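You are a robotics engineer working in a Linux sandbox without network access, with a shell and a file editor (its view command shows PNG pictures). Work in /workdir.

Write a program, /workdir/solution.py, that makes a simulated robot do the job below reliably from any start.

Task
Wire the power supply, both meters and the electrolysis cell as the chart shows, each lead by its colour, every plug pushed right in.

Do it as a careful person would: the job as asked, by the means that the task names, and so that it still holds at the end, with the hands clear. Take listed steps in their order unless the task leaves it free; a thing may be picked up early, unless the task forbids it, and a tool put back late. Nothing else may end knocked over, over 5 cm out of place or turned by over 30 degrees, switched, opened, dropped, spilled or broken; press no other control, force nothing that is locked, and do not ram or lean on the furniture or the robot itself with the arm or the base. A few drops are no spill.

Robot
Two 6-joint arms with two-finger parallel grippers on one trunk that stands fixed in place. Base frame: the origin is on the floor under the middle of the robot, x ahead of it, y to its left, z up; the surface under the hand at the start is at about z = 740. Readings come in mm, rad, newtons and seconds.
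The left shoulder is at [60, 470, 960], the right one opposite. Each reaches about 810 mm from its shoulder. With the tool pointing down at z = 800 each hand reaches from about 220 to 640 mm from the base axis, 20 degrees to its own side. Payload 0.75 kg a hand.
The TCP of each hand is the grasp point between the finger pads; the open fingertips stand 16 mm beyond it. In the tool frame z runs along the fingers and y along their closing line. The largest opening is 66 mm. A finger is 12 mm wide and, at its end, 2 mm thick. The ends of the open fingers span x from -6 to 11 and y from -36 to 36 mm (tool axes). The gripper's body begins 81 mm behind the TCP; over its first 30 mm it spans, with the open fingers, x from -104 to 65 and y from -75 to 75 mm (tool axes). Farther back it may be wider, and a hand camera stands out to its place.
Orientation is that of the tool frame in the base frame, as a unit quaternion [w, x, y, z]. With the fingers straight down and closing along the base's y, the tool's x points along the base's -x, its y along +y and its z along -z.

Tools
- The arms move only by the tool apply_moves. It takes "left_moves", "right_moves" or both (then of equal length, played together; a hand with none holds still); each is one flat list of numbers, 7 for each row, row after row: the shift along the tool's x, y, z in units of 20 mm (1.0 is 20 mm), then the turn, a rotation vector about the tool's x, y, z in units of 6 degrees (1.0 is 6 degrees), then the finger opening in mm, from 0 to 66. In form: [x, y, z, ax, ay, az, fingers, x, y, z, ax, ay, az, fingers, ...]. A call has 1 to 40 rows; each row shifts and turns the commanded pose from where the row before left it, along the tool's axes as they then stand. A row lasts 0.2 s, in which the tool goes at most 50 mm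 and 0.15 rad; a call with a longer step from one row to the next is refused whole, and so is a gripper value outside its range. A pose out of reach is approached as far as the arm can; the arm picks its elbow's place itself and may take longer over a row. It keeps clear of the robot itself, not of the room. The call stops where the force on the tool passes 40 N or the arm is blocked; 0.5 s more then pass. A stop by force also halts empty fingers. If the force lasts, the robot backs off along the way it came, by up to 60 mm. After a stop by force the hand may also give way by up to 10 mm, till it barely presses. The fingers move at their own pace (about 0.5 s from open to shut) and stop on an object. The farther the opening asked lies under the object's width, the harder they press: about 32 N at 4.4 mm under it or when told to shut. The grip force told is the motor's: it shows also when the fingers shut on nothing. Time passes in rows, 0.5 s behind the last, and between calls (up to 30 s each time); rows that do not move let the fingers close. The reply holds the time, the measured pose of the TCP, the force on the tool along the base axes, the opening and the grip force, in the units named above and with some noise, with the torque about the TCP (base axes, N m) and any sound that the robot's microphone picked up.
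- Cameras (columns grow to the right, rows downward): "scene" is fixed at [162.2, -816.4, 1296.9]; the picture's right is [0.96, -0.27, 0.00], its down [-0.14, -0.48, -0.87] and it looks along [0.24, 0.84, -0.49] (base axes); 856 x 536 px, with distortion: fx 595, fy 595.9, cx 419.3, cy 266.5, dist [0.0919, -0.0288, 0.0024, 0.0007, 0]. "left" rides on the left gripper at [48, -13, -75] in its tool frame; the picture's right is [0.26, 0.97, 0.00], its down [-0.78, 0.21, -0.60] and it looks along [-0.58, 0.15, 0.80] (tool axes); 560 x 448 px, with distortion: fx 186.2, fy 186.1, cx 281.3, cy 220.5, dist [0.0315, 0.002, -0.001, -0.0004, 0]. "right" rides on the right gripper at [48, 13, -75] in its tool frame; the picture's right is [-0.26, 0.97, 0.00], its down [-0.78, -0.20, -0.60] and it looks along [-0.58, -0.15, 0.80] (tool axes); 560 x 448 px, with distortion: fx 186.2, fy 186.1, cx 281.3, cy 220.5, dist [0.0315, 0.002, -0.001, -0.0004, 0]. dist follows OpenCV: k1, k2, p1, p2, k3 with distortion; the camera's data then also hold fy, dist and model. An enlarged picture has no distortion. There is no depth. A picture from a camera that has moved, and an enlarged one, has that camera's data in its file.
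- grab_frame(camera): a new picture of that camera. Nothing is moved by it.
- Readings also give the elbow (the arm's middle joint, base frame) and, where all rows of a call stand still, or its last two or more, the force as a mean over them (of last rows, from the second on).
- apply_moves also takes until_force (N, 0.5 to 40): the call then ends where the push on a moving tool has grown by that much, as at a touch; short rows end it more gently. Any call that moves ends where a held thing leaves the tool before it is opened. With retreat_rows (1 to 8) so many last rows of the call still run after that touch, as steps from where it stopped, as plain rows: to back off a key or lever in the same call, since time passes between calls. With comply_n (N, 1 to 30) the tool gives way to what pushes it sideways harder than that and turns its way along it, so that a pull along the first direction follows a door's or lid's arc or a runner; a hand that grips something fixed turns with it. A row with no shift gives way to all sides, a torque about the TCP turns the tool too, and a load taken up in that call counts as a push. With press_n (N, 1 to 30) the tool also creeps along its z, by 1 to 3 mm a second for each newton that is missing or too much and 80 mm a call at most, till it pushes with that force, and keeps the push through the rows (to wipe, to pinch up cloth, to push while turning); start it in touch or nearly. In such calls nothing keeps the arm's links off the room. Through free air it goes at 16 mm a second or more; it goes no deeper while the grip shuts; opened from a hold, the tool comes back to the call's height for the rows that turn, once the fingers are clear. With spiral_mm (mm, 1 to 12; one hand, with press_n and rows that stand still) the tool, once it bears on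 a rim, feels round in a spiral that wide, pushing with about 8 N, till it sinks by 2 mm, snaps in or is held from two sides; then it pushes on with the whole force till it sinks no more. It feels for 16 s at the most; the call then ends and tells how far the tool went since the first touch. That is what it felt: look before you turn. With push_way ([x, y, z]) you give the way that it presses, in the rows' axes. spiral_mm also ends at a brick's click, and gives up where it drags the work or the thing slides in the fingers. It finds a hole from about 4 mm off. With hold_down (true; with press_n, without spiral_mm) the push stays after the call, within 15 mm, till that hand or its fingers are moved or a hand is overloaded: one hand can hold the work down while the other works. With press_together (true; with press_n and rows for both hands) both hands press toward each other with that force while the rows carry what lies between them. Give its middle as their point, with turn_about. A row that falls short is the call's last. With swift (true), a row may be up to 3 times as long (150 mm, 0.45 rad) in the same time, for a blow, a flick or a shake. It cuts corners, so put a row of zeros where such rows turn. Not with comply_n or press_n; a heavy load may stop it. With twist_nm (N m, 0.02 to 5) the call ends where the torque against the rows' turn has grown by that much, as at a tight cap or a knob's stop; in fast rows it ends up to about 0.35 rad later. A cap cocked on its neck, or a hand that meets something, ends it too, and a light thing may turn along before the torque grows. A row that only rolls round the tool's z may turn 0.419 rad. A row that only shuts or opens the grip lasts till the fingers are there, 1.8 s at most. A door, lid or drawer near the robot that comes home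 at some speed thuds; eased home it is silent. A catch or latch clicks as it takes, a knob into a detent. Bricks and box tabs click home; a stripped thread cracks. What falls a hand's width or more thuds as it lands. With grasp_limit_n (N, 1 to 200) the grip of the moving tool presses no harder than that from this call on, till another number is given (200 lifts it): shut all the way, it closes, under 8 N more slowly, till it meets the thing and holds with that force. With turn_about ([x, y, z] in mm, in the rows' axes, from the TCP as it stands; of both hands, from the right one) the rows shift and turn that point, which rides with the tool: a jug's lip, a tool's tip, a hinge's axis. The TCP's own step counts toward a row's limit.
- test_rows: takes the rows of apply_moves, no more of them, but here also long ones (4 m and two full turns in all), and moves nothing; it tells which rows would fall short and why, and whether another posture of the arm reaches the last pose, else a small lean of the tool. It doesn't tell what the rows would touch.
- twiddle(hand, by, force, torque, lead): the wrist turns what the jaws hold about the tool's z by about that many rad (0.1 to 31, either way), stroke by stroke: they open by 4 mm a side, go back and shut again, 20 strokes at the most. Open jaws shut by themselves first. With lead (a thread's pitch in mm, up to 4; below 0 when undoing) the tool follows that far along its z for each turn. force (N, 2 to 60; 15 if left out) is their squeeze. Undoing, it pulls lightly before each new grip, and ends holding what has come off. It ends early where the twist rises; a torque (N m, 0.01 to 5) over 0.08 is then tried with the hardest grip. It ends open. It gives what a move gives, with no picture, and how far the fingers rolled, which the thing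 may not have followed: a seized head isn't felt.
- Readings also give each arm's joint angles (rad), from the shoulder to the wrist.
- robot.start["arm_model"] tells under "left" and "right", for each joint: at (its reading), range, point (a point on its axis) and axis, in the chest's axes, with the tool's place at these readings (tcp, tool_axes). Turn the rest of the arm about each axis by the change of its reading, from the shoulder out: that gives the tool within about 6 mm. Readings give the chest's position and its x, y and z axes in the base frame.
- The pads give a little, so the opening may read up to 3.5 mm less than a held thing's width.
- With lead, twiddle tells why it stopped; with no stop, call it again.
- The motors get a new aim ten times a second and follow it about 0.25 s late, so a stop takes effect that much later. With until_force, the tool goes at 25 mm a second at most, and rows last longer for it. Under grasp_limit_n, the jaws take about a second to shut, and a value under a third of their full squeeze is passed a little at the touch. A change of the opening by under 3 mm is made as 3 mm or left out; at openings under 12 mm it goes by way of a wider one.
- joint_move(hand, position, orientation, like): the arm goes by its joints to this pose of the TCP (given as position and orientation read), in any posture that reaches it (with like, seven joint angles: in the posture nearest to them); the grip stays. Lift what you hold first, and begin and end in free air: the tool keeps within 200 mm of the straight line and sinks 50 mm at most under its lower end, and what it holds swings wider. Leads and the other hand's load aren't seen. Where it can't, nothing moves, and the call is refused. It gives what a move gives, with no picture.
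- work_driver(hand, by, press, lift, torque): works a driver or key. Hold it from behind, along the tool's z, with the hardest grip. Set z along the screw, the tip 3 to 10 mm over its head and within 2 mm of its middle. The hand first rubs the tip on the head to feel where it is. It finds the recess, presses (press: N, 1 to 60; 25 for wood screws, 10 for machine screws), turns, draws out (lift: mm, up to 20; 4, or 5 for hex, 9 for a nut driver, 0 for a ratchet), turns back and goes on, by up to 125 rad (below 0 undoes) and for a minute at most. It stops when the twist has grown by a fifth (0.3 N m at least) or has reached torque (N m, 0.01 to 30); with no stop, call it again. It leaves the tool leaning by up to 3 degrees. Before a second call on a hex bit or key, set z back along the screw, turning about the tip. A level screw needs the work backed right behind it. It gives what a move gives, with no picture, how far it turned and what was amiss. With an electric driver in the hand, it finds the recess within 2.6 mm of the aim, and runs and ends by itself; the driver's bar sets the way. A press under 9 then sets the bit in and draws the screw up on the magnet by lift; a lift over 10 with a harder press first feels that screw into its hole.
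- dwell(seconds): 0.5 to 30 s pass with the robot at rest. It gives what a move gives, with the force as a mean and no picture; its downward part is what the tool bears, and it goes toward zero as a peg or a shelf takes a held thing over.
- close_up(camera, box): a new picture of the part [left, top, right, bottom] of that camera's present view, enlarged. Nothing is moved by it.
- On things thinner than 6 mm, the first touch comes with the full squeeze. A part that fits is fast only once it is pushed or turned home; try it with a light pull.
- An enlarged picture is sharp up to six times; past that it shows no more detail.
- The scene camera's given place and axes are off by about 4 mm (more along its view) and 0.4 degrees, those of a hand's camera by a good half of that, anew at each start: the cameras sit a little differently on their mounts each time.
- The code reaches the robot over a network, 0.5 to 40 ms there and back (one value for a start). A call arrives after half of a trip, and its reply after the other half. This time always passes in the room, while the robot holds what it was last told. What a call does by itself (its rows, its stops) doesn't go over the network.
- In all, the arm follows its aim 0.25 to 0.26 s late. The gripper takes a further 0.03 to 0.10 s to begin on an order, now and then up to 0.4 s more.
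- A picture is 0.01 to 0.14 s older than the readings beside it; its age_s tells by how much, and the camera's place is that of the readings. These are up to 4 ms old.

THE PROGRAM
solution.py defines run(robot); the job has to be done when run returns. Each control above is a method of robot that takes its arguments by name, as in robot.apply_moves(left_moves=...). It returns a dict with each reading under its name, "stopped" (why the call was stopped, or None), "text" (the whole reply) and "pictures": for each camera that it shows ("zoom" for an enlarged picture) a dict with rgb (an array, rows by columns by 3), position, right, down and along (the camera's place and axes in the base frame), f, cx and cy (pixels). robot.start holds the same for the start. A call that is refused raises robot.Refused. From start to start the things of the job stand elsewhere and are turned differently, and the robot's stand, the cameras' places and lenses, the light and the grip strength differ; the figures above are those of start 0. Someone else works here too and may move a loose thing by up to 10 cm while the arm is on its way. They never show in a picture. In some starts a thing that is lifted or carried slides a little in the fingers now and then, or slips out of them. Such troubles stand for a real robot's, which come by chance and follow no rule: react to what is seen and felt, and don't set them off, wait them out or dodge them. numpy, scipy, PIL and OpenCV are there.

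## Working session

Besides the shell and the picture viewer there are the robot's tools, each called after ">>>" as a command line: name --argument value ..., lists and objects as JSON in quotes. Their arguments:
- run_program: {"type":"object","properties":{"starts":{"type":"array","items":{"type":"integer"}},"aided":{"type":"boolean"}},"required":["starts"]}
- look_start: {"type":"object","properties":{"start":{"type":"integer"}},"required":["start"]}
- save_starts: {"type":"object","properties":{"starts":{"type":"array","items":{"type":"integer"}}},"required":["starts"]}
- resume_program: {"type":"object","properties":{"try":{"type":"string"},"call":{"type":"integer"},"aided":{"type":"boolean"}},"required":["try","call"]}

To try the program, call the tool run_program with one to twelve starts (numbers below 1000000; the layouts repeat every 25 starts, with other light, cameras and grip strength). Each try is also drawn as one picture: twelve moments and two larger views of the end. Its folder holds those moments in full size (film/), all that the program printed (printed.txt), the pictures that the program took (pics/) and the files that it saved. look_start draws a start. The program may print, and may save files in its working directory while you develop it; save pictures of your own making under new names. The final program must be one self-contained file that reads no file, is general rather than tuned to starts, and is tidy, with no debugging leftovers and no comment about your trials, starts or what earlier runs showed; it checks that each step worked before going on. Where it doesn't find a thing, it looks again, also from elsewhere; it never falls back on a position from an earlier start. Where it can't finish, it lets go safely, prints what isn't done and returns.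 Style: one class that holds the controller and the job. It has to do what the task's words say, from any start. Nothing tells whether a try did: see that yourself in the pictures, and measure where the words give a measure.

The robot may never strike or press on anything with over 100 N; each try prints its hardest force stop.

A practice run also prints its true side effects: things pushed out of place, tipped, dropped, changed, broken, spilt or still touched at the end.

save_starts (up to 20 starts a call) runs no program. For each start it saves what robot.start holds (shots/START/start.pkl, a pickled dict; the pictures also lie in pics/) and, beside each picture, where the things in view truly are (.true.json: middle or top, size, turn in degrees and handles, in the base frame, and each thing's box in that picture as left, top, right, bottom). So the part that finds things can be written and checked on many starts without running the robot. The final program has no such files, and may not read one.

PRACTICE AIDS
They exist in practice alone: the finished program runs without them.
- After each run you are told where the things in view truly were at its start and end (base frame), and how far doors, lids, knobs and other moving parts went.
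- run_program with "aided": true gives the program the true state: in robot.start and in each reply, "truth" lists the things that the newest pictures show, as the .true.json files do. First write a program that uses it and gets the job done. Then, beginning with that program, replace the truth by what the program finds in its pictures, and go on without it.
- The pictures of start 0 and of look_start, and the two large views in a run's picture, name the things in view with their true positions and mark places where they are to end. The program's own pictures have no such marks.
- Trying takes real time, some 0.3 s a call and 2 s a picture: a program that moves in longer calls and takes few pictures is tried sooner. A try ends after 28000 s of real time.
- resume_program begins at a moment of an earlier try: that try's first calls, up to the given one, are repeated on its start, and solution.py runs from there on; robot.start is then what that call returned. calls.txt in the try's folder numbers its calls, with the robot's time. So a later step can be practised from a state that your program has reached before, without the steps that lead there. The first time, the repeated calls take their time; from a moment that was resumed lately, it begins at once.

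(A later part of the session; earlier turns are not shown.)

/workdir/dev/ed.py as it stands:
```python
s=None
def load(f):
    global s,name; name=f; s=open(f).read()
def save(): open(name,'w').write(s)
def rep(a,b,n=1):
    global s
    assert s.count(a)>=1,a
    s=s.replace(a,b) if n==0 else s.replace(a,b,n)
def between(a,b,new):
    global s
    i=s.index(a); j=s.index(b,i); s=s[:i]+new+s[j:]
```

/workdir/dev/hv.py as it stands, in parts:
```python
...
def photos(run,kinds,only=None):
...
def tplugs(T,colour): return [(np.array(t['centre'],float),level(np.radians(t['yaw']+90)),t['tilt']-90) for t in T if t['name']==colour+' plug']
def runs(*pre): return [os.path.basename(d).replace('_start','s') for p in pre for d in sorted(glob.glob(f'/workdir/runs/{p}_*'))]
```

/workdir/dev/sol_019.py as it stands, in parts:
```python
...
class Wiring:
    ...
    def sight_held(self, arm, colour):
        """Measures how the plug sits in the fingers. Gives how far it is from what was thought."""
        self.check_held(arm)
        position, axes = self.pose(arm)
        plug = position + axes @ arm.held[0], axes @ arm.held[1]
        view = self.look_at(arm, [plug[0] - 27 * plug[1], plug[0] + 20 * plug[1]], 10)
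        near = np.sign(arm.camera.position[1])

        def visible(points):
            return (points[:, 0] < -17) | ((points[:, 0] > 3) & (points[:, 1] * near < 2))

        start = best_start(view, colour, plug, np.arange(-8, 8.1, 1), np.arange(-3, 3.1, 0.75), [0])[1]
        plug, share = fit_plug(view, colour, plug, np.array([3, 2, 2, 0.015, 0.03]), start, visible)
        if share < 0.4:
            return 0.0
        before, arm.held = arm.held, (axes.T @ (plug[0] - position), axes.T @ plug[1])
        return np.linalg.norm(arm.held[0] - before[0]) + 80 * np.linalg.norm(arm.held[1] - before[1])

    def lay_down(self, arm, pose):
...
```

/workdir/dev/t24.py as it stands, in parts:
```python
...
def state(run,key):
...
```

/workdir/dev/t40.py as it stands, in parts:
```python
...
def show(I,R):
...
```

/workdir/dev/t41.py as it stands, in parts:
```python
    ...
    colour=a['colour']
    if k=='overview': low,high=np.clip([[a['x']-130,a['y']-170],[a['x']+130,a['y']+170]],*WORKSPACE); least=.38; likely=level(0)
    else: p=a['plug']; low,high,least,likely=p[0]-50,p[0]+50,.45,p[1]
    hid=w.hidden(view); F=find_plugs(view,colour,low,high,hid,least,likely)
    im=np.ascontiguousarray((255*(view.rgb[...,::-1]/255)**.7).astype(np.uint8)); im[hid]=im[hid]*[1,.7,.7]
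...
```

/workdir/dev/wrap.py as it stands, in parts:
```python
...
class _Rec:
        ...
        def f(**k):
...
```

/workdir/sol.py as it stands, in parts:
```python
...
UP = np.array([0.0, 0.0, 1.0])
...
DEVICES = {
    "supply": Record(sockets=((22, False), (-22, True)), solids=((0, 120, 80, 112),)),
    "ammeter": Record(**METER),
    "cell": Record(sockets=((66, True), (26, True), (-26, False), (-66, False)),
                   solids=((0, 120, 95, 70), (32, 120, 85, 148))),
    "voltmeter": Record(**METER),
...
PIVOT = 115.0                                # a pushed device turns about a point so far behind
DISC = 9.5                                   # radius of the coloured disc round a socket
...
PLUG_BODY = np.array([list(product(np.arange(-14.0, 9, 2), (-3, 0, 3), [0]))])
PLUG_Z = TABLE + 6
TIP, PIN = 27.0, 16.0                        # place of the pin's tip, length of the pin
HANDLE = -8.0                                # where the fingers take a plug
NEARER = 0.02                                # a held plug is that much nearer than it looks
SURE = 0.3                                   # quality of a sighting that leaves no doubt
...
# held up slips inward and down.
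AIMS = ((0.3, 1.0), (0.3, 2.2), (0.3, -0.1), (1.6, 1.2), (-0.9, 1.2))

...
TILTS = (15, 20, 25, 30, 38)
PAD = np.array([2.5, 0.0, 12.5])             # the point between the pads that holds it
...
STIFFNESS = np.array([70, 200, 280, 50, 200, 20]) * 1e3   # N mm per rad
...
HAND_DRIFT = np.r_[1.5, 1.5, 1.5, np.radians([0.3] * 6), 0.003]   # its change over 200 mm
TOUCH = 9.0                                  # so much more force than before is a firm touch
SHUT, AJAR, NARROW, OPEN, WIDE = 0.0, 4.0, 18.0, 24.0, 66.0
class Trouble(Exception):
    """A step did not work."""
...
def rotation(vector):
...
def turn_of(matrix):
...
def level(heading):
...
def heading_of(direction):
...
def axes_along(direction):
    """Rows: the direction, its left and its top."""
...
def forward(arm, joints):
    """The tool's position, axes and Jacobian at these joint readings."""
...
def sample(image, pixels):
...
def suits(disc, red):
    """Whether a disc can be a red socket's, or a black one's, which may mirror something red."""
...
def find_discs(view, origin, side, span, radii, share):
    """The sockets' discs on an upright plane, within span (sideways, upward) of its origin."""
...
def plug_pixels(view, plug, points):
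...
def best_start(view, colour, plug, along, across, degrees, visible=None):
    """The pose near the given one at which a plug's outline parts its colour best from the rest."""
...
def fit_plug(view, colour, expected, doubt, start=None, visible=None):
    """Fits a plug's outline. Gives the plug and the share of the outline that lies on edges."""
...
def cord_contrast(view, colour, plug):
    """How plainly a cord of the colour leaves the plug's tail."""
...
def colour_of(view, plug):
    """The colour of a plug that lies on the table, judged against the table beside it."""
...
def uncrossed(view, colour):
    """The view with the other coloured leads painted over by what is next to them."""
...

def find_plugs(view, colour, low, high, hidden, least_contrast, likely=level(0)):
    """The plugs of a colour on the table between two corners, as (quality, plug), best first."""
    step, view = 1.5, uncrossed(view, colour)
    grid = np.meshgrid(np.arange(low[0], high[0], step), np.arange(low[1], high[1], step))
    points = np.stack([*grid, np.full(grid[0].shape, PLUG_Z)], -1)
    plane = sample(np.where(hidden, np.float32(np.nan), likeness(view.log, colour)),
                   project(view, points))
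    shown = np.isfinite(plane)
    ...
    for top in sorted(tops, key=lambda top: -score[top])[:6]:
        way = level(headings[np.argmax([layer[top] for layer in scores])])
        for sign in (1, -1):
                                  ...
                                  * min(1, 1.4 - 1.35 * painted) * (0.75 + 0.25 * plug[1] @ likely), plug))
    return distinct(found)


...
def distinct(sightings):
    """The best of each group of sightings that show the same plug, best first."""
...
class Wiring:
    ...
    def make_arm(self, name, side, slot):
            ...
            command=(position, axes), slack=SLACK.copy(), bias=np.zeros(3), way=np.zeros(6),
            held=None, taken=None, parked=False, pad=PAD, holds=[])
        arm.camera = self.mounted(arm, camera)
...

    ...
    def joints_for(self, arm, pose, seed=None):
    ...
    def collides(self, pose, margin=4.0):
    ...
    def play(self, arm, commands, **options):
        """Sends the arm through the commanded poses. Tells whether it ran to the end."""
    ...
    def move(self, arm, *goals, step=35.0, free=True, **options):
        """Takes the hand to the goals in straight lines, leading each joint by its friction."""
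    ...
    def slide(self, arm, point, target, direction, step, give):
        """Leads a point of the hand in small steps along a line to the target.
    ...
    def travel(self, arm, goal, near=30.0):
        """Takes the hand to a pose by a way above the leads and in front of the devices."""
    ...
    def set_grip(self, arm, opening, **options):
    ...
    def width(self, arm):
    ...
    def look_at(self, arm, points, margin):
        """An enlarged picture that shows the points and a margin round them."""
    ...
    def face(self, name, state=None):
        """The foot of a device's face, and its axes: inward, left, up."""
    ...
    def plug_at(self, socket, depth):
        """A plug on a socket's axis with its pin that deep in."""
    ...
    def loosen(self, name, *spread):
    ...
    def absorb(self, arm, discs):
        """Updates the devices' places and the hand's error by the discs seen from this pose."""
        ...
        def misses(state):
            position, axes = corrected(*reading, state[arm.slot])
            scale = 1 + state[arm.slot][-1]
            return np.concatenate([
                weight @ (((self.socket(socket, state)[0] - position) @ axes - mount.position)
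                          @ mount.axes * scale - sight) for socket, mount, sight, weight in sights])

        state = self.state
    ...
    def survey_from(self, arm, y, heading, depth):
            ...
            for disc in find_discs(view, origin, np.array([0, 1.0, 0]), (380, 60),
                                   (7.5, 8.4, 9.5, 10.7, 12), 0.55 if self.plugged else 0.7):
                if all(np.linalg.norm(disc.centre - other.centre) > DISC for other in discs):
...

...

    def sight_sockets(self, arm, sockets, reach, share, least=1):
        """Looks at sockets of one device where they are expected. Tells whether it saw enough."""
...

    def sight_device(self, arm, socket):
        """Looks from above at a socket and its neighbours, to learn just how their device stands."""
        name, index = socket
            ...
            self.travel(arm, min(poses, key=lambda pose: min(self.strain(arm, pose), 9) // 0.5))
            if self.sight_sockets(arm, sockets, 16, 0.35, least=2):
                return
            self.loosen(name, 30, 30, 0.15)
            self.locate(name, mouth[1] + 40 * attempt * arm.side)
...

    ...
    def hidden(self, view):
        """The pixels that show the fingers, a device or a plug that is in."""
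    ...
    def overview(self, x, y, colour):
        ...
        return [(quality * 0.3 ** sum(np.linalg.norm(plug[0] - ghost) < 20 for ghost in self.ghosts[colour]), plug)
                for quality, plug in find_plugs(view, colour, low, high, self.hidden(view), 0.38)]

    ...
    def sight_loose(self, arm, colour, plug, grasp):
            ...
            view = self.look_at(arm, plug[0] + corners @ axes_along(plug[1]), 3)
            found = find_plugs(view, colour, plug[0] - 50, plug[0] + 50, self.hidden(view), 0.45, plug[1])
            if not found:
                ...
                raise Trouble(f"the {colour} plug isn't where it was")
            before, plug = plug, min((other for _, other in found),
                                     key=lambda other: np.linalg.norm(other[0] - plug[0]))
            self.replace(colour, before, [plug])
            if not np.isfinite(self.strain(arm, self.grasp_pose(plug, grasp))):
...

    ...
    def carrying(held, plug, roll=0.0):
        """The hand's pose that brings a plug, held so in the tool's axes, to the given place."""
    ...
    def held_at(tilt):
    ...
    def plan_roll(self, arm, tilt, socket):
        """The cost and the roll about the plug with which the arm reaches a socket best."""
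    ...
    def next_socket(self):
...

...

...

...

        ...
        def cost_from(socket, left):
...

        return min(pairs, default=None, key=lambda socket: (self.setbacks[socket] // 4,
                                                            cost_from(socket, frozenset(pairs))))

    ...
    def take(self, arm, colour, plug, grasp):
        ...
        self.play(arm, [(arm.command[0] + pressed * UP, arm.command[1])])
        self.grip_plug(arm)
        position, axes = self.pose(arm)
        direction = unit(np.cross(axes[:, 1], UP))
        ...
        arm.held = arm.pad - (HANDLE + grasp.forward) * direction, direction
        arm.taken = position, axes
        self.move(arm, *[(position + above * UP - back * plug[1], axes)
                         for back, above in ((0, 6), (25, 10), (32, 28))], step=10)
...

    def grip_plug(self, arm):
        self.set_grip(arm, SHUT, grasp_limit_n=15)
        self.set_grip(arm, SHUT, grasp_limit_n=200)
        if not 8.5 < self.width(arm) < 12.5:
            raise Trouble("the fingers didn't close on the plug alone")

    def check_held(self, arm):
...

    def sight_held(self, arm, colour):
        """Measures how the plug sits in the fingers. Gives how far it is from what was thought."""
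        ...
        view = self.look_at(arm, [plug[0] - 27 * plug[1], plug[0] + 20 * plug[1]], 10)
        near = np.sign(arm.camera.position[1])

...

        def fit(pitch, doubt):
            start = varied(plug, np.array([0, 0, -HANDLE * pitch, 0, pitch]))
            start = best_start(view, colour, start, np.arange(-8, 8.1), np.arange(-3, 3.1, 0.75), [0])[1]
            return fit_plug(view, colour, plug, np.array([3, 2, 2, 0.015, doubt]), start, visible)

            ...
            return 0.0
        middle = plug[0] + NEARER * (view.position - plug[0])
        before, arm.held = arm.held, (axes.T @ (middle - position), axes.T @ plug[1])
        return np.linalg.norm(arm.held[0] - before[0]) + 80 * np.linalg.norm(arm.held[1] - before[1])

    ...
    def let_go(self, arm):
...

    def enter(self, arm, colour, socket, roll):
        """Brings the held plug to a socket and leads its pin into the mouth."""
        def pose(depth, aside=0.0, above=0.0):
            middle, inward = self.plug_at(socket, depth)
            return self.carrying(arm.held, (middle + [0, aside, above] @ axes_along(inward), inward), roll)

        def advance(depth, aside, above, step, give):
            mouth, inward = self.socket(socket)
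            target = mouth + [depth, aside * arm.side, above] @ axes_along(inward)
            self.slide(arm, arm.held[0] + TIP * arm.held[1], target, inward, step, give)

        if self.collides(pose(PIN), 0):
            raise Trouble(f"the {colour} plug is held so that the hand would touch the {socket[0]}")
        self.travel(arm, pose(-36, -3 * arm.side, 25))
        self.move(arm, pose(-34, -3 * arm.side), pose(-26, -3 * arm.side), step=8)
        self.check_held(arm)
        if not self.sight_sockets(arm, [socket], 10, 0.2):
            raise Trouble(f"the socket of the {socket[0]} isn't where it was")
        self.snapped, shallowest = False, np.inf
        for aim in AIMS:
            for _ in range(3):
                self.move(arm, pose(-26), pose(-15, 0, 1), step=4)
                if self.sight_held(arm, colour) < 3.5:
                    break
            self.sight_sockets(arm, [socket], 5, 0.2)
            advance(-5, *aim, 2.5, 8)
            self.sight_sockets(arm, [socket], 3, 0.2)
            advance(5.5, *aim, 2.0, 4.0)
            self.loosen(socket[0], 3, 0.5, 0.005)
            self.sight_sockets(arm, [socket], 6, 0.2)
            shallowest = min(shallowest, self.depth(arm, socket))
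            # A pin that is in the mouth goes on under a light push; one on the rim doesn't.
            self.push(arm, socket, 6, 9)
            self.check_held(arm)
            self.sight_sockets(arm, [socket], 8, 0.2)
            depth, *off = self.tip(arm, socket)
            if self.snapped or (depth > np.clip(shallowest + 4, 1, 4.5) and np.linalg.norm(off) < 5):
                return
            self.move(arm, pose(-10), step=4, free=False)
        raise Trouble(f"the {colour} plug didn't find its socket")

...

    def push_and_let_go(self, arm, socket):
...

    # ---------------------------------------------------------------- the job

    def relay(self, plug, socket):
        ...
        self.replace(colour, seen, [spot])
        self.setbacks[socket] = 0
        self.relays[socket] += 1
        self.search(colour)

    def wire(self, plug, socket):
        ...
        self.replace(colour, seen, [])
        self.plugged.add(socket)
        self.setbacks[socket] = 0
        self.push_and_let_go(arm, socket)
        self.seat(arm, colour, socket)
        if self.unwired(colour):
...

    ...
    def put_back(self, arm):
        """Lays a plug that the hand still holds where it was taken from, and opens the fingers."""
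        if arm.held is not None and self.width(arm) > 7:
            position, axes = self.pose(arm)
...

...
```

View /workdir/v/m.png

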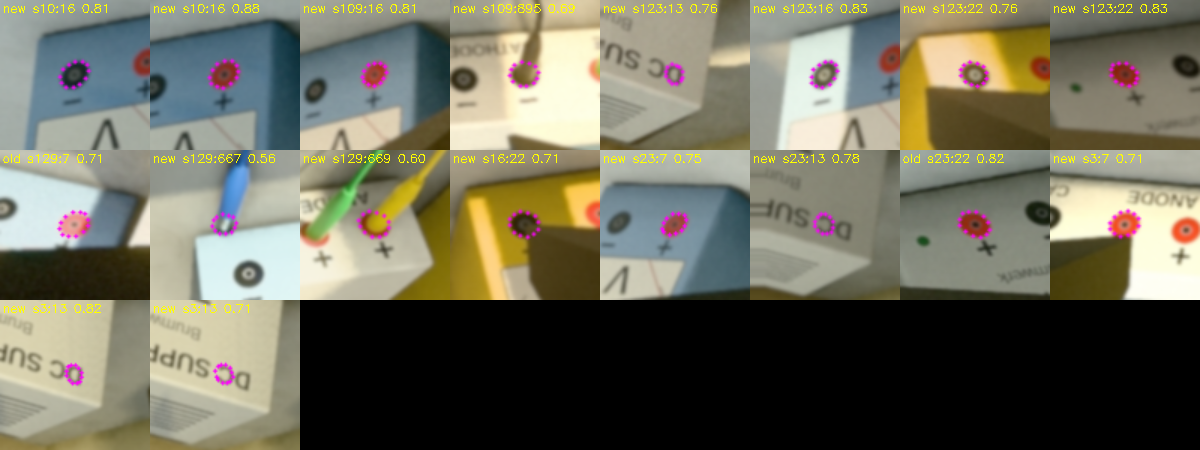

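```bash
cd /workdir/dev && python3 - <<'E'
from ed import *
import ed
load('/workdir/sol.py')
rep("0.55 if self.plugged else 0.7)","0.6 if self.plugged else 0.8)")
# 1 scale
rep('''            scale = 1 + state[arm.slot][-1]
            return np.concatenate([
                weight @ (((self.socket(socket, state)[0] - position) @ axes - mount.position)
                          @ mount.axes * scale - sight) for socket, mount, sight, weight in sights])
''','''            blur = state[arm.slot][-1] / 200
            return np.concatenate([
                weight @ (((self.socket(socket, state)[0] - position) @ axes - mount.position)
                          @ mount.axes - sight * (1 - blur * np.linalg.norm(sight)))
                for socket, mount, sight, weight in sights])
''')
between("    def sight_sockets(","    def sight_device",'''    def sight_sockets(self, arm, sockets, reach, least=1):
        """Looks at sockets of one device where they are expected. Gives their discs, if enough show."""
        view = self.look_at(arm, [self.socket(socket)[0] for socket in sockets], reach + 14)
        side, seen = self.face(sockets[0][0])[1][1], {}
        radii = (8.8, DISC, 10.2) if reach > 10 else (DISC,)
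        for socket in sockets:
            mouth = self.socket(socket)[0]
            discs = [disc for disc in find_discs(view, mouth, side, (reach, reach), radii, 0.34)
                     if (reach <= 10 or suits(disc, DEVICES[socket[0]].sockets[socket[1]][1]))
                     and np.linalg.norm(disc.place - disc.centre) < reach + 6]
            if discs:
                seen[socket] = max(discs, key=lambda disc: disc.share)
        if len(seen) < least:
            return {}
        self.absorb(arm, seen)
        return seen

''')
rep('''            if self.sight_sockets(arm, sockets, 16, 0.35, least=2):
                return
''','''            discs = self.sight_sockets(arm, sockets, 16, least=2)
            if discs:
                return discs
''')
rep('''to learn just how their device stands."""''','''to learn just how their device stands."""''')
rep("AIMS = ((0.3, 1.0), (0.3, 2.2), (0.3, -0.1), (1.6, 1.2), (-0.9, 1.2))","AIMS = ((0.3, 1.0), (0.3, 0.8), (0.3, 2.2), (1.6, 1.0), (0.3, -0.3), (-0.9, 1.0))")
rep("held=None, taken=None,","held=None, taken=None, nearer=0.0,")
rep("        arm.taken = position, axes\n","        arm.taken, arm.nearer = (position, axes), NEARER\n")
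rep("NEARER = 0.02                                # a held plug is that much nearer than it looks","NEARER = 0.02                                # a held plug is about that much nearer than it looks")
between("    def sight_held(","        near = np.sign",'''    def draw_nearer(self, arm, share):
        """Takes the held plug to be nearer to the hand's camera by a share of its distance."""
        middle, direction = arm.held
        arm.held = middle + share * (arm.camera.position - middle), direction

    def sight_held(self, arm, colour):
        """Measures how the plug sits in the fingers. Gives how far it is from what was thought."""
        self.check_held(arm)
        position, axes = self.pose(arm)
        plug = position + axes @ arm.held[0], axes @ arm.held[1]
        view = self.look_at(arm, [plug[0] - 27 * plug[1], plug[0] + 20 * plug[1]], 10)
        plug = view.position + (plug[0] - view.position) / (1 - arm.nearer), plug[1]
''')
rep("np.arange(-8, 8.1), np.arange(-3, 3.1, 0.75)","np.arange(-12, 12.1), np.arange(-3, 3.1, 0.75)")
rep('''        middle = plug[0] + NEARER * (view.position - plug[0])
        before, arm.held = arm.held, (axes.T @ (middle - position), axes.T @ plug[1])
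''','''        before, arm.held = arm.held, (axes.T @ (plug[0] - position), axes.T @ plug[1])
        self.draw_nearer(arm, arm.nearer)
''')
between("    def enter(","    # ---------------------------------------------------------------- the job",'''    def enter(self, arm, colour, socket, roll):
        """Brings the held plug to a socket, leads its pin into the mouth and pushes it in."""
        def pose(depth, aside=0.0, above=0.0):
            middle, inward = self.plug_at(socket, depth)
            return self.carrying(arm.held, (middle + [0, aside, above] @ axes_along(inward), inward), roll)

        def advance(depth, aside, above, step, give):
            mouth, inward = self.socket(socket)
            target = mouth + [depth, aside * arm.side, above] @ axes_along(inward)
            self.slide(arm, arm.held[0] + TIP * arm.held[1], target, inward, step, give)

        def gets_in(force, most, least_depth):
            self.push(arm, socket, force, most)
            if self.snapped:
                return True
            self.check_held(arm)
            seen = self.sight_sockets(arm, [socket], 10)
            depth, *off = self.tip(arm, socket)
            if seen and -8 < depth <= least_depth:
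                self.learn_from_rim(arm, socket)
            return depth > least_depth and np.linalg.norm(off) < 5

        if self.collides(pose(PIN), 0):
            raise Trouble(f"the {colour} plug is held so that the hand would touch the {socket[0]}")
        self.travel(arm, pose(-36, -3 * arm.side, 25))
        self.move(arm, pose(-34, -3 * arm.side), pose(-26, -3 * arm.side), step=8)
        self.check_held(arm)
        if not self.sight_sockets(arm, [socket], 10):
            raise Trouble(f"the socket of the {socket[0]} isn't where it was")
        self.snapped = False
        for aim in AIMS:
            for _ in range(3):
                self.move(arm, pose(-26), pose(-15, 0, 1), step=4)
                if self.sight_held(arm, colour) < 3.5:
                    break
            self.sight_sockets(arm, [socket], 5) or self.sight_sockets(arm, [socket], 14)
            advance(-5, *aim, 2.5, 8)
            self.sight_sockets(arm, [socket], 3)
            advance(5.5, *aim, 2.0, 4.0)
            self.loosen(socket[0], 3, 0.5, 0.005)
            self.sight_sockets(arm, [socket], 6)
            # A pin that is in the mouth goes on under a light push; one on the rim doesn't.
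            if (gets_in(6, 9, np.clip(self.depth(arm, socket) + 4, 1, 4.5))
                    and (self.snapped or gets_in(8.5, FIRM, 8))):
                return
            self.move(arm, pose(-10), step=4, free=False)
        raise Trouble(f"the {colour} plug didn't find its socket")

    def learn_from_rim(self, arm, socket):
        """Corrects how far the held plug is from the camera, given that its pin rests on the rim."""
        inward = self.pose(arm)[1].T @ self.socket(socket)[1]
        share = 0.8 * self.depth(arm, socket) / ((arm.held[0] - arm.camera.position) @ inward)
        share = np.clip(arm.nearer + share, NEARER - 0.06, NEARER + 0.08) - arm.nearer
        arm.nearer += share
        self.draw_nearer(arm, share)

    def push(self, arm, socket, force, most):
        """Pushes the held plug along its socket, harder and harder, till it is home or the most is reached.

        The joints are springs, so a force is made by commanding each beyond its place. The plug
        is rocked so that it can't jam. A device that gives way comes to lie square to its rail.
        """
        mouth, inward = self.socket(socket)
        heading, tip = heading_of(inward), arm.held[0] + TIP * arm.held[1]
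        axes = self.pose(arm)[1]
        axes = rotation(np.cross(axes @ arm.held[1], inward)) @ axes
        _, line, height = self.tip(arm, socket) * [1, 1, 0.3]
        lift = twist = 0.0

        def given_way():
            depth, aside, _ = self.tip(arm, socket) - [0, line, 0]
            squared = max((depth - 13) / 150, aside / PIVOT * np.sign(heading))
            swung = np.clip(aside, *sorted((0, PIVOT * heading)))
            return depth, swung, aside - swung, -np.sign(heading) * np.clip(squared, 0, abs(heading))

        for stroke in range(24):
            position, now = self.pose(arm)
            depth, _, stray, turn = given_way()
            point = np.r_[(position + now @ tip)[:2], mouth[2] + height]
            goal = rotation(UP * turn) @ axes
            if stroke:
                lift = np.clip(lift + 0.8 * (point - goal @ tip - position)[2], -6, 6)
                twist = np.clip(twist + 0.6 * turn_of(goal @ now.T)[2], -0.06, 0.06)
            goal = rotation(UP * twist) @ goal
            joints = self.joints_for(arm, (point + 2 * inward + lift * UP - goal @ tip, goal), arm.joints)
            if joints is None:
                break
            last, force = self.snapped, 18 if self.snapped else force
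            jacobian = forward(arm, joints)[2]
            way = np.sign(np.linalg.lstsq(jacobian, np.r_[inward, 0, 0, 0], rcond=None)[0])
            rock = (min(force, 27) - 6) * np.array([0, 0.16 * (-1) ** stroke, 0.28])
            loads = (np.outer([0.7, 1, 1, 1, 0.6], [force, -np.clip(0.5 * stray, -3, 3), 0])
                     + np.outer([0, 1, -1, 0, 0], rock))
            self.play(arm, [
                self.aim(arm, joints + jacobian.T @ np.r_[load, np.cross(goal @ tip, load)] / STIFFNESS, way)
                for load in loads @ axes_along(level(heading + turn))])
            if self.depth(arm, socket) < depth + 2:
                force += 2.5
            stuck = force > most or self.depth(arm, socket) > 38
            if last or self.width(arm) < 7 or (stuck and not self.snapped):
                break
        self.play(arm, [self.aim(arm, arm.joints, 0)] * 2)
        depth, swung, _, turn = given_way()
        shift = [max(0.0, depth - (17 if self.snapped else 11)), swung, 0] @ axes_along(inward)
        self.state[self.slots[socket[0]]][2] += turn
        self.state[self.slots[socket[0]]][:2] += (mouth + shift - self.socket(socket)[0])[:2]
        self.loosen(socket[0], *most * np.array([0.35, 0.15, 0.002]))

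    def sight_plugged(self, arm, colour, socket):
        """Looks how deep a plug is in its socket. Gives None if the socket is empty."""
        disc = self.sight_device(arm, socket).get(socket)
        home = self.plug_at(socket, PIN)
        view = self.look_at(arm, [home[0]], 36)

        def visible(points):
            return points[:, 0] < (-4 if colour == "black" else TIP)

        contrast, start = best_start(view, colour, home, np.arange(-14, 2.1, 1), np.arange(-2, 2.1, 1), [0], visible)
        plug, share = fit_plug(view, colour, home, np.array([8, 1, 0.3, 0.03, 0.01]), start, visible)
        if share > 0.4 and contrast > 0.1:
            return PIN + (plug[0] - home[0]) @ home[1]
        if disc is None or disc.share < 0.9:             # something covers the socket
            return PIN if socket in self.home else 10.0
        return None

    def retake(self, arm, socket, depth):
        """Takes hold of a plug that is part of the way in. Tells whether it is there."""
        (cost, roll), tilt = min(((self.plan_roll(arm, tilt, socket), tilt) for tilt in TILTS),
                                 key=lambda option: option[0][0] + abs(option[1] - 27) / 40)
        if not np.isfinite(cost):
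            raise Trouble("the socket is out of this arm's reach")
        plug = self.plug_at(socket, depth)
        position, axes = self.carrying(self.held_at(tilt), plug, roll)
        position = position - axes @ (arm.pad - PAD)
        arm.grip = OPEN
        self.travel(arm, (position - 45 * axes[:, 2], axes))
        self.move(arm, (position - 14 * axes[:, 2], axes), step=8)
        self.sight_sockets(arm, [socket], 5)
        shift = self.plug_at(socket, depth)[0] - plug[0]
        self.slide(arm, np.zeros(3), position + shift, axes[:, 2], 3.0, 6)
        self.shut(arm)
        position, axes = self.pose(arm)
        arm.held, arm.taken = (axes.T @ (plug[0] + shift - position), axes.T @ plug[1]), None
        return self.width(arm) > 7

    def seat(self, arm, colour, socket):
        """Sees to it that a plug which is in its socket gets right home."""
        for pushes in range(6):
            depth = self.sight_plugged(arm, colour, socket)
            if depth and depth > PIN - 1.2 - 0.4 * pushes and (socket in self.home or pushes > 2):
                return self.home.add(socket)
            if depth is None or depth < PIN - 3:
                self.home.discard(socket)
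            if depth is None or not self.retake(arm, socket, depth):
                self.plugged.discard(socket)
                self.home.discard(socket)
                self.loose[colour].append(self.plug_at(socket, -20))
                self.fresh.clear()
                raise Trouble(f"the {colour} plug is out of its socket")
            self.snapped = socket in self.home
            self.push(arm, socket, 8.5, FIRM)
            self.leave_in(arm, socket)
        raise Trouble(f"the {colour} plug doesn't go home")

    def leave_in(self, arm, socket):
        self.plugged.add(socket)
        if self.snapped:
            self.home.add(socket)
        self.let_go(arm)

''')
rep('''        self.plugged.add(socket)
        self.setbacks[socket] = 0
        self.push_and_let_go(arm, socket)
''','''        self.setbacks[socket] = 0
        self.leave_in(arm, socket)
''')
rep('''    def grip_plug(self, arm):
        self.set_grip(arm, SHUT, grasp_limit_n=15)
        self.set_grip(arm, SHUT, grasp_limit_n=200)
        if not 8.5 < self.width(arm) < 12.5:
            raise Trouble("the fingers didn't close on the plug alone")
''','''    def shut(self, arm):
        self.set_grip(arm, SHUT, grasp_limit_n=15)
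        self.set_grip(arm, SHUT, grasp_limit_n=200)
''')
rep('''        self.grip_plug(arm)
''','''        self.shut(arm)
        if not 8.5 < self.width(arm) < 12.5:
            raise Trouble("the fingers didn't close on the plug alone")
''')
rep("        if arm.held is not None and self.width(arm) > 7:","        if arm.held and arm.taken and self.width(arm) > 7:")
rep("TOUCH = 9.0 ","FIRM = 33.0                                  # the hardest push that a plug gets\nTOUCH = 9.0 ")
rep('''        return min(pairs, default=None, key=lambda socket: (self.setbacks[socket] // 4,
                                                            cost_from(socket, frozenset(pairs))))''','''        return min(pairs, key=lambda socket: ((self.setbacks[socket] + self.relays[socket]) // 4,
                                              cost_from(socket, frozenset(pairs))))''')
# 5 pitch
rep("def find_plugs(view, colour, low, high, hidden, least_contrast, likely=level(0)):\n    \"\"\"The plugs of a colour on the table between two corners, as (quality, plug), best first.\"\"\"",
"def find_plugs(view, colour, low, high, hidden, likely=None):\n    \"\"\"The plugs of a colour on the table between two corners, as (quality, plug), best first.\n\n    In a close view of a plug whose likely direction is known, it may also hang by its cord.\n    \"\"\"")
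between("        way = level(headings[np.argmax","    return distinct(found)",'''        heading = headings[np.argmax([layer[top] for layer in scores])]
        for back, dip in product((0, np.pi), (0, 0.23, 0.42) if close else (0,)):
            middle = points[top] + max(11 * np.sin(dip), TIP * np.sin(dip) - 4) * UP
            middle = middle + (middle - points[top]) @ UP * slant(view, points[top])
            start = middle, np.cos(dip) * level(heading + back) - np.sin(dip) * UP
            contrast, start = best_start(view, colour, start, np.arange(-12, 16, 1.5),
                                         np.arange(-3, 3.1, 1), np.arange(-15, 16, 5))
            if contrast > (0.45 if close else 0.38):
                doubt = np.array([5, 5, 3 if close else 0.3, 0.3, 0.08 if dip else 0.01])
                plug, share = fit_plug(view, colour, start, doubt)
                if share > 0.3 and colour_of(view, plug) == colour:
                    painted = np.nanmean(sample(view.painted, plug_pixels(view, plug, PLUG_BODY)))
                    found.append((share * contrast * (0.3 + 0.7 * cord_contrast(view, colour, plug))
                                  * min(1, 1.4 - 1.35 * painted) * (0.75 + 0.25 * plug[1] @ likely)
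                                  * (0.85 if dip else 1), plug))
''')
rep("    step, view = 1.5, uncrossed(view, colour)\n","    close, likely = likely is not None, level(0) if likely is None else likely\n    step, view = 1.5, uncrossed(view, colour)\n")
rep('''            middle = points[top] + max(11 * np.sin(dip), TIP * np.sin(dip) - 4) * UP
            middle = middle + (middle - points[top]) @ UP * slant(view, points[top])
''','''            raised, sight = max(11 * np.sin(dip), TIP * np.sin(dip) - 4), view.position - points[top]
            middle = points[top] + raised * sight / sight[2]
''')
rep("self.hidden(view), 0.38)]","self.hidden(view))]")
rep("self.hidden(view), 0.45, plug[1])","self.hidden(view), plug[1])")
save()
E
cat > t47.py <<'E'
# near loose sightings: cache ("make") and benchmark
from hv import *
from multiprocessing import Pool
import importlib
cv2.setNumThreads(1)
if sys.argv[1]=='make':
    C=[]
    for run in runs('020','021','024','025'):
        n=0
        try:
          for c,k,a,w,arm,view,T in photos(run,['sight_loose']):
            t=min(tplugs(T,a['colour']),key=lambda t:np.linalg.norm(t[0]-a['plug'][0]),default=None); n+=1
            if t is None or np.linalg.norm(t[0]-a['plug'][0])>35 or (abs(t[2])<4 and (run<'025' or n%2 and (run,c) not in(('025s109',174),('025s3',293)))): continue
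            v=Record(**vars(view)); v.rgb=v.rgb.astype(np.float16); v.log=None; v.mount=None
            C.append(dict(run=run,c=c,view=v,t=t,colour=a['colour'],plug=a['plug'],hid=np.packbits(w.hidden(view))))
        except Exception as e: print(run,e)
    pickle.dump(C,open('loose.pkl','wb')); print(len(C)); sys.exit()
M=importlib.import_module(sys.argv[1]); C=pickle.load(open('loose.pkl','rb'))
def job(i):
    x=C[i]; v=Record(**vars(x['view'])); v.rgb=v.rgb.astype(np.float32); v.log=np.log(v.rgb+10); p=x['plug']; hid=np.unpackbits(x['hid'])[:v.rgb[...,0].size].reshape(v.rgb.shape[:2])>0
    F=M.find_plugs(v,x['colour'],p[0]-50,p[0]+50,hid,*((p[1],) if sys.argv[1]=='sol' else(.45,p[1])))
    if not F: return None
    q,e=min(F,key=lambda f:np.linalg.norm(f[1][0]-p[0])); t=x['t']
    return np.r_[axes_along(t[1])@(e[0]-t[0]),np.degrees((heading_of(e[1])-heading_of(t[1])+np.pi)%(2*np.pi)-np.pi),np.degrees(np.arcsin(e[1][2])),t[2],q],e
if __name__=='__main__':
    R=Pool(2).map(job,range(len(C))); np.set_printoptions(precision=1,suppress=True); pickle.dump(R,open('loose_'+sys.argv[1]+'.pkl','wb'))
    A=np.array([r[0] for r in R if r is not None and abs(r[0][5])<4]); print(len(R),'level',len(A),np.percentile(A[:,:5],[3,16,50,84,97],axis=0).T)
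    for x,r in zip(C,R):
        if r is None or abs(r[0][5])>=4 or abs(r[0][4])>3 or abs(r[0][3])>8 or abs(r[0][0])>9: print(x['run'],x['c'],x['colour'],r and r[0],x['t'][2] if r is None else '')
E
python3 t47.py make; time python3 t47.py sol_025; time python3 t47.py sol
```

```text
91
91 level 57 [[-19.   -7.9  -0.4   5.3   7.9]
 [ -2.9   0.8   5.6  10.8  15.5]
 [ -0.4  -0.4  -0.3  -0.    0.2]
 [ -3.7  -1.4  -0.2   0.8  60.9]
 [ -0.6  -0.5  -0.3  -0.    0.3]]
020s10 646 blue [ -4.6   7.   -6.8   7.9  -0.  -27.    0.1] 
020s10 648 blue [-18.4   3.2  -6.8  10.7  -0.3 -27.    0.2] 
020s10 654 blue [ -4.4   7.3  -6.9   7.8   0.  -27.    0.1] 
020s10 656 blue [-18.4   2.4  -6.8   9.5  -0.2 -27.    0.2] 
020s19 525 yellow [ 0.8 -0.8 -5.9 -2.8  0.1 11.   0.4] 
020s19 528 yellow [ 3.9  0.5 -5.9 -4.   0.1 11.   0.4] 
020s19 712 yellow [ 1.1 -1.2 -7.9 -0.2  0.1 13.   0.5] 
021s3 471 yellow [-4.7  7.9 -1.  -2.4 -0.2 -4.   0.4] 
024s10 627 yellow [  5.   -1.2  -6.   -9.3  -0.1 -24.    0.3] 
024s10 629 yellow None -24
024s10 1036 yellow None -25
024s10 1104 yellow [  5.1  -3.4  -2.    7.   -0.3 -14.    0.4] 
024s10 1124 yellow [  4.2  -2.9  -1.9   6.6  -0.3 -13.    0.3] 
024s10 1146 yellow [  0.3  -3.3  -2.1   4.2  -0.5 -11.    0.4] 
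024s10 1169 yellow [  2.8  -5.9  -1.9   2.6   0.1 -11.    0.4] 
024s10 1222 yellow [  3.   -3.4  -2.    8.4  -0.3 -15.    0.4] 
024s10 1282 yellow [ -1.4  -4.2  -3.    8.4  -0.2 -17.    0.3] 
024s10 1304 yellow [ -2.8  -3.2  -1.9   8.1  -0.  -15.    0.4] 
024s118 638 red [12.9 -0.9 -1.1 -0.9 -0.5 -5.   0.7] 
024s123 1380 black [ 1.  -4.6 -3.1  1.1  0.1  5.   0.4] 
024s123 1382 black [-5.7 -4.7 -3.  -5.5  0.   5.   0.3] 
024s123 1505 black [ 2.3 -5.5 -5.  -1.4  0.3  6.   0.6] 
024s16 743 black [  1.7   3.3 -14.9   1.3   0.   15.    0.5] 
025s10 528 yellow [  8.3  -4.9  -6.   -8.7  -0.1 -23.    0.3] 
025s10 530 yellow [  7.8  -7.3  -6.   -0.8  -0.1 -23.    0.3] 
025s109 174 green [-16.4  15.3  -0.2 178.5   0.2   0.    0. ] 
025s109 178 green [-16.1  15.2  -0.2 179.3   0.2   0.    0. ] 
025s109 455 red [-9.2  4.4 -0.3  1.6 -0.3  0.   0.6] 
025s109 689 blue [ -2.1   0.4  -3.    5.2  -0.1 -16.    0.3] 
025s109 691 blue [  4.3   2.   -3.    2.3  -0.2 -16.    0.3] 
025s109 695 blue [  3.5   1.9  -3.    4.   -0.2 -16.    0.3] 
025s109 849 blue [ -35.3   23.1   -4.  -175.9    0.1  -20.     0. ] 
025s109 899 blue [ 13.1  12.3  -4.    3.6  -0.  -20.    0.2] 
025s109 901 blue [ 11.4  13.2  -4.    2.2  -0.1 -20.    0.2] 
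025s109 934 blue [  9.3  16.   -5.   -2.4   0.  -22.    0.2] 
025s109 936 blue None -22
025s109 938 blue [  1.4  10.9  -5.   11.1  -0.1 -22.    0.1] 
025s3 228 yellow [-9.9  3.2 -0.4 -0.6 -0.5  0.   0.7] 
025s3 293 black [-25.5   8.7  -0.1  -3.6  -0.    0.    0.2] 
025s3 410 black [-15.3   8.2  -0.3   1.   -0.2  -1.    0.4] 
025s3 576 red [-13.    8.   -0.5   0.7  -0.6   0.    0.6] 
025s3 686 black [-9.3  3.6 -0.1 -0.9 -0.1  0.   0.4] 
025s7 337 black [-24.5  15.9  -0.    5.5   0.1   0.    0.1] 
91 level 57 [[-14.5  -7.2   1.1   6.5   9.3]
 [ -3.    0.5   5.5  11.3  14.8]
 [ -6.   -4.9  -2.3   0.    7.1]
 [ -2.7  -1.   -0.1   0.7  59.9]
 [ -9.6  -0.2   0.    0.1   0.3]]
020s10 646 blue [  0.6   5.8   0.5   6.1  -0.3 -27.    0.2] 
020s10 648 blue [ -6.8   3.5   1.8   9.8  -0.4 -27.    0.4] 
020s10 654 blue [  0.5   6.1   0.2   6.   -0.3 -27.    0.2] 
020s10 656 blue [ -7.3   3.4   1.3  10.2  -0.4 -27.    0.4] 
020s19 525 yellow [-1.7 -1.1 -1.8 -2.6  0.2 11.   0.5] 
020s19 528 yellow [ 0.9  1.1 -1.7 -3.8  0.3 11.   0.5] 
020s19 712 yellow [-1.7 -1.7 -3.5 -0.6  0.1 13.   0.5] 
021s3 471 yellow [-2.5  9.1 -4.7 -0.7 -0.2 -4.   0.7] 
024s10 627 yellow [  1.6  -1.1   0.5  -9.2 -24.1 -24.    0.7] 
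024s10 629 yellow [ -0.9   0.    0.   -9.3 -24.7 -24.    0.7] 
024s10 1036 yellow [  2.5  -4.5  -0.5  -6.1 -24.9 -25.    0.7] 
024s10 1104 yellow [ -1.7  -2.    1.4  -2.7 -14.7 -14.    0.7] 
024s10 1124 yellow [ -2.3  -1.7   0.8  -2.1 -13.  -13.    0.7] 
024s10 1146 yellow [ -2.9  -1.7   0.6  -1.8 -11.6 -11.    0.8] 
024s10 1169 yellow [ -3.6  -5.7   4.2   1.5  -8.7 -11.    0.5] 
024s10 1222 yellow [ -2.5  -2.2   0.5  -3.5 -15.7 -15.    0.7] 
024s10 1282 yellow [ -2.1  -2.4   0.   -2.5 -17.1 -17.    0.7] 
024s10 1304 yellow [ -2.8  -1.7   0.4  -2.4 -15.4 -15.    0.7] 
024s118 638 red [15.3 -0.5 -3.7 -0.9 -0.5 -5.   0.8] 
024s123 1380 black [ 2.2 -4.6 -5.2  1.1  0.1  5.   0.4] 
024s123 1382 black [-13.8  -0.6   8.6  -1.  -11.3   5.    0.3] 
024s123 1505 black [ 1.3 -5.  -2.6 -1.4  0.5  6.   0.6] 
024s16 743 black [-2.5  2.9 -7.4  2.   0.2 15.   0.6] 
025s10 159 black [-10.2   3.3   7.5  -2.   -9.6   0.    0.4] 
025s10 528 yellow [  8.   -5.5  -2.2  -4.5 -22.3 -23.    0.6] 
025s10 530 yellow [  6.5  -6.2  -1.4  -4.4 -22.7 -23.    0.7] 
025s109 174 green [-11.9  14.9  -5.4 178.9   0.1   0.    0. ] 
025s109 178 green [-12.3  14.5  -4.6 179.6   0.1   0.    0. ] 
025s109 574 black [-6.9  3.9  1.2 -1.3 -5.5  0.   0.3] 
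025s109 689 blue [ -1.7   1.1  -0.9   0.6 -17.9 -16.    0.6] 
025s109 691 blue [ -1.3   1.9  -2.3   1.  -16.4 -16.    0.6] 
025s109 695 blue [ -3.3   1.9  -0.5   1.  -17.  -16.    0.6] 
025s109 849 blue [ -33.8   22.3   -5.1 -175.6    0.1  -20.     0. ] 
025s109 899 blue [  5.8  12.1  -4.5  -0.3 -18.6 -20.    0.5] 
025s109 901 blue [  5.6  12.8  -5.2  -0.1 -18.4 -20.    0.6] 
025s109 934 blue [  2.6  16.8  -6.8   2.8 -19.6 -22.    0.5] 
025s109 936 blue [  1.7  15.6  -3.8   2.4 -21.1 -22.    0.5] 
025s109 938 blue [  2.2  12.1  -3.3   1.8 -22.1 -22.    0.3] 
025s3 293 black [-19.2   9.8  -6.2  -1.5   0.1   0.    0.4] 
025s3 410 black [-10.1   9.   -5.8   0.7   0.2  -1.    0.8] 
025s3 576 red [-9.8  8.4 -3.3  0.2  0.5  0.   0.9] 
025s7 279 black [11.5 12.5 -4.9 -0.7  0.1  0.   0.5] 
025s7 337 black [-24.2  16.1   1.6   4.  -18.9   0.    0.2] 
025s7 358 black [-8.1 12.9 11.7 -3.2 -9.6  0.   0.3] 
025s7 666 green [11.3  8.  -6.6 -0.1 -0.1  0.   0.7] 
real	0m34.887s
user	1m3.011s
sys	0m1.779s

real	0m59.725s
user	1m50.466s
sys	0m1.903s
```

```bash
cd /workdir/dev && python3 - <<'E'
from ed import *
load('/workdir/sol.py')
rep("(0, 0.23, 0.42) if close else (0,)","(0, 0.23, 0.42) if close and colour != \"black\" else (0,)")
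rep("(0.85 if dip else 1)","(0.8 if dip else 1)")
save()
load('/workdir/dev/t41.py')
rep("least=.38; likely=level(0)","least=.38; likely=None"); rep("hid,least,likely)","hid,likely)")
save()
E
python3 t41.py 025s109:174,849 025s3:293,410 025s7:337,358 025s10:159 020s10:646
```

```text
174 [(0.05, array([431.7, -26.4, 740.6]), -175, 0)] [(array([445., -40., 746.]), 0), (array([ 457., -149.,  746.]), 0)]
849 [(0.28, array([ 493.9, -172.2,  735.1]), -9, -23), (0.03, array([ 464.2, -164.8,  744.9]), 179, 0)] [(array([ 496., -190.,  750.]), -20), (array([ 525., -310.,  775.]), 0)]
293 [(0.37, array([364.3, 245.8, 739.8]), 1, 0)] [(array([384., 237., 746.]), 0), (array([ 411., -163.,  746.]), 0)]
410 [(0.84, array([342.6, 284.3, 740.2]), 10, 0)] [(array([354., 277., 746.]), -1), (array([ 411., -164.,  746.]), 0)]
337 [(0.17, array([ 362.8, -230.1,  744.6]), -6, 0), (0.05, array([ 325.4, -222.9,  738.5]), 162, 0)] [(array([524., 234., 775.]), 0), (array([ 383., -250.,  746.]), 0)]
358 [(0.28, array([ 381.7, -230.1,  753.8]), -14, 0), (0.03, array([ 353.9, -224.5,  739.9]), 174, 0)] [(array([524., 234., 775.]), 0), (array([ 384., -243.,  746.]), 0)]
159 [(0.35, array([ 379. , -196.8,  750.7]), -11, 0)] [(array([450., 183., 746.]), 0), (array([ 387., -201.,  746.]), 0)]
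646 [(0.22, array([ 477.6, -366.6,  753.5]), -94, 0)] [(array([ 472., -365.,  753.]), -27), (array([ 523., -315.,  775.]), 1)]
```

View /workdir/v/m.png

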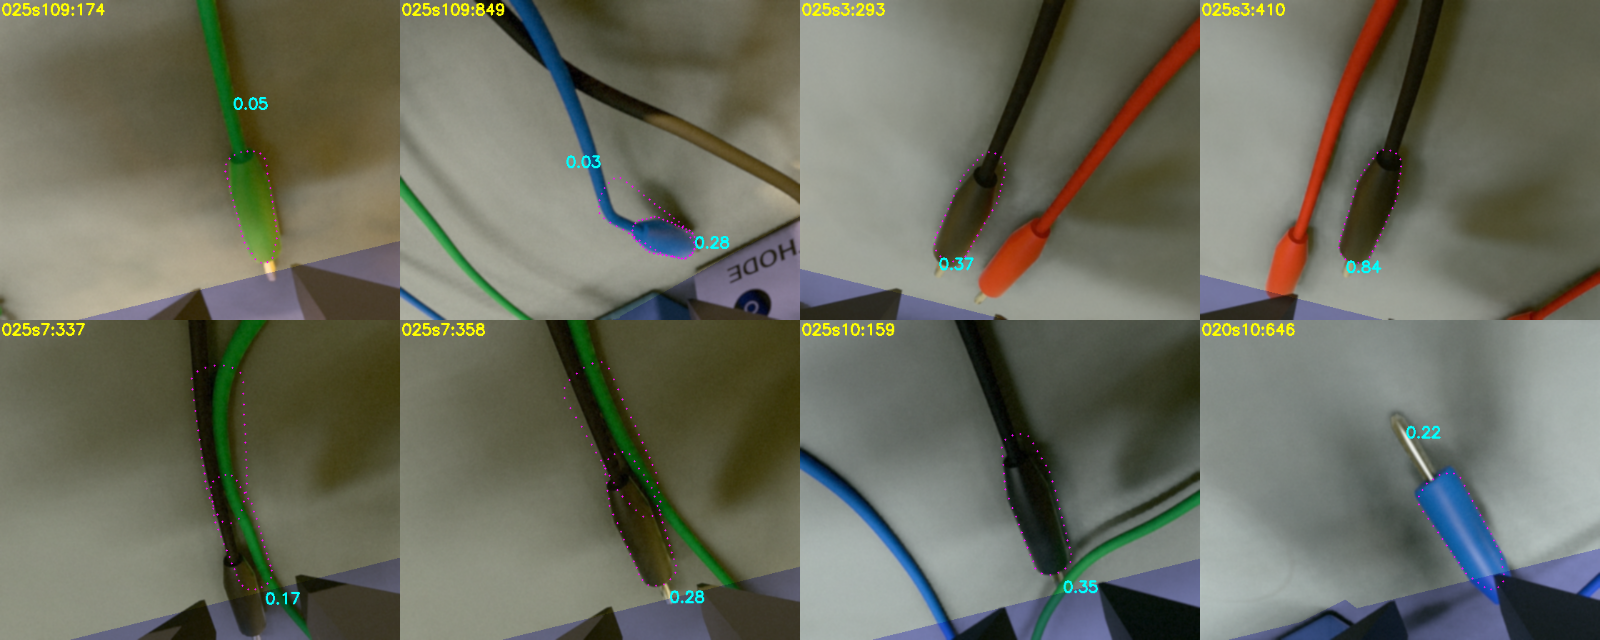

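```bash
cd /workdir/dev && python3 - <<'E'
from ed import *
load('/workdir/sol.py')
between("        for back, dip in product((0, np.pi)","            start = middle, np.cos",'''        for back, (dip, raised) in product((0, np.pi), lies):
            sight = view.position - points[top]
            middle = points[top] + raised * sight / sight[2]
''')
rep("    step, view = 1.5, uncrossed(view, colour)\n","    lies = LIES[:1 if not close else 2 if colour == \"black\" else None]\n    step, view = 1.5, uncrossed(view, colour)\n")
rep("TIP, PIN =","LIES = ((0, 0), (0, -8), (0.23, 0), (0.42, 5))  # how a loose plug may seem to dip and to be raised\nTIP, PIN =")
rep('''            before, plug = plug, min((other for _, other in found),
                                     key=lambda other: np.linalg.norm(other[0] - plug[0]))
''','''            before, plug = plug, min((other for quality, other in found if quality > 0.35 * found[0][0]),
                                     key=lambda other: np.linalg.norm(other[0] - plug[0]))
''')
save()
load('t47.py'); rep("q,e=min(F,key","q,e=min([f for f in F if f[0]>.35*F[0][0]],key"); rep("or abs(r[0][5])>=4 or abs(r[0][4])>3 or abs(r[0][3])>8 or abs(r[0][0])>9:","or abs(r[0][4]-min(r[0][5],0))>4 or abs(r[0][3])>8 or abs(r[0][0])>12 or r[0][6]<.35:"); save()
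E
python3 t47.py sol; python3 t41.py 025s109:174,849 025s3:293,410 025s7:337,358 025s10:159 025s109:574
```

```text
91 level 57 [[-13.4  -5.8   1.6   6.5   9.4]
 [ -3.    0.5   5.5  11.3  14.6]
 [ -7.2  -5.6  -2.5  -0.4   5.4]
 [ -2.3  -1.   -0.1   0.7  60.9]
 [ -0.2  -0.1   0.1   0.2   0.4]]
020s10 646 blue [  0.6   5.8   0.5   6.1  -0.3 -27.    0.2] 
020s10 648 blue [ -6.8   3.5   1.8   9.8  -0.4 -27.    0.4] 
020s10 654 blue [  0.5   6.1   0.2   6.   -0.3 -27.    0.2] 
020s10 656 blue [ -7.3   3.4   1.3  10.2  -0.4 -27.    0.4] 
021s3 471 yellow [-1.6  9.4 -5.7 -0.4  0.  -4.   0.8] 
024s10 627 yellow [  1.8  -1.1   0.3  -9.2 -24.  -24.    0.6] 
024s10 629 yellow [ -0.8  -0.   -0.1  -9.2 -24.6 -24.    0.6] 
024s10 1169 yellow [  1.8  -5.9  -1.    2.5  -0.1 -11.    0.4] 
024s118 638 red [15.3 -0.5 -3.7 -0.9 -0.5 -5.   0.8] 
024s123 1382 black [-7.9 -4.2 -0.1 -5.9  0.   5.   0.3] 
025s109 174 green [ -8.1  14.7  -8.7 178.7   0.1   0.    0.1] 
025s109 178 green [-12.3  14.5  -4.6 179.6   0.1   0.    0. ] 
025s109 849 blue [ -2.2  16.9 -16.   -3.3 -23.3 -20.    0.3] 
025s109 938 blue [  2.4  12.   -3.5   1.9 -22.  -22.    0.3] 
025s3 293 black [-15.7  10.   -7.3  -2.2   0.2   0.    0.4] 
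025s7 279 black [12.5 12.8 -6.4 -0.6  0.2  0.   0.6] 
025s7 337 black [-23.9  15.7  -1.4   5.4   0.1   0.    0.2] 
025s7 358 black [-4.9 12.1  7.8 -1.8  0.   0.   0.3] 
025s7 385 black [-5.5 11.3  1.2 -5.9  0.   0.   0.2] 
025s7 413 black [-3.2 10.7  6.9 -2.6  0.1  0.   0.2] 
174 [(0.06, array([435.4, -26.2, 737.3]), -175, 0)] [(array([445., -40., 746.]), 0), (array([ 457., -149.,  746.]), 0)]
849 [(0.3, array([ 495.2, -172.9,  734. ]), -8, -23), (0.03, array([ 464.2, -164.8,  744.9]), 179, 0)] [(array([ 496., -190.,  750.]), -20), (array([ 525., -310.,  775.]), 0)]
293 [(0.4, array([367.9, 246.2, 738.7]), 1, 0)] [(array([384., 237., 746.]), 0), (array([ 411., -163.,  746.]), 0)]
410 [(0.84, array([342.6, 284.3, 740.2]), 10, 0)] [(array([354., 277., 746.]), -1), (array([ 411., -164.,  746.]), 0)]
337 [(0.17, array([ 362.8, -230.1,  744.6]), -6, 0), (0.05, array([ 325.4, -222.9,  738.5]), 162, 0)] [(array([524., 234., 775.]), 0), (array([ 383., -250.,  746.]), 0)]
358 [(0.28, array([ 381.7, -230.1,  753.8]), -14, 0), (0.03, array([ 359.7, -226. ,  735.2]), 174, 0)] [(array([524., 234., 775.]), 0), (array([ 384., -243.,  746.]), 0)]
159 [(0.36, array([ 389.5, -201.2,  739.5]), -9, 0)] [(array([450., 183., 746.]), 0), (array([ 387., -201.,  746.]), 0)]
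574 [(0.51, array([ 436.5, -206. ,  740.4]), -17, 0)] [(array([518., 291., 775.]), 0), (array([ 436., -209.,  746.]), 0)]
```

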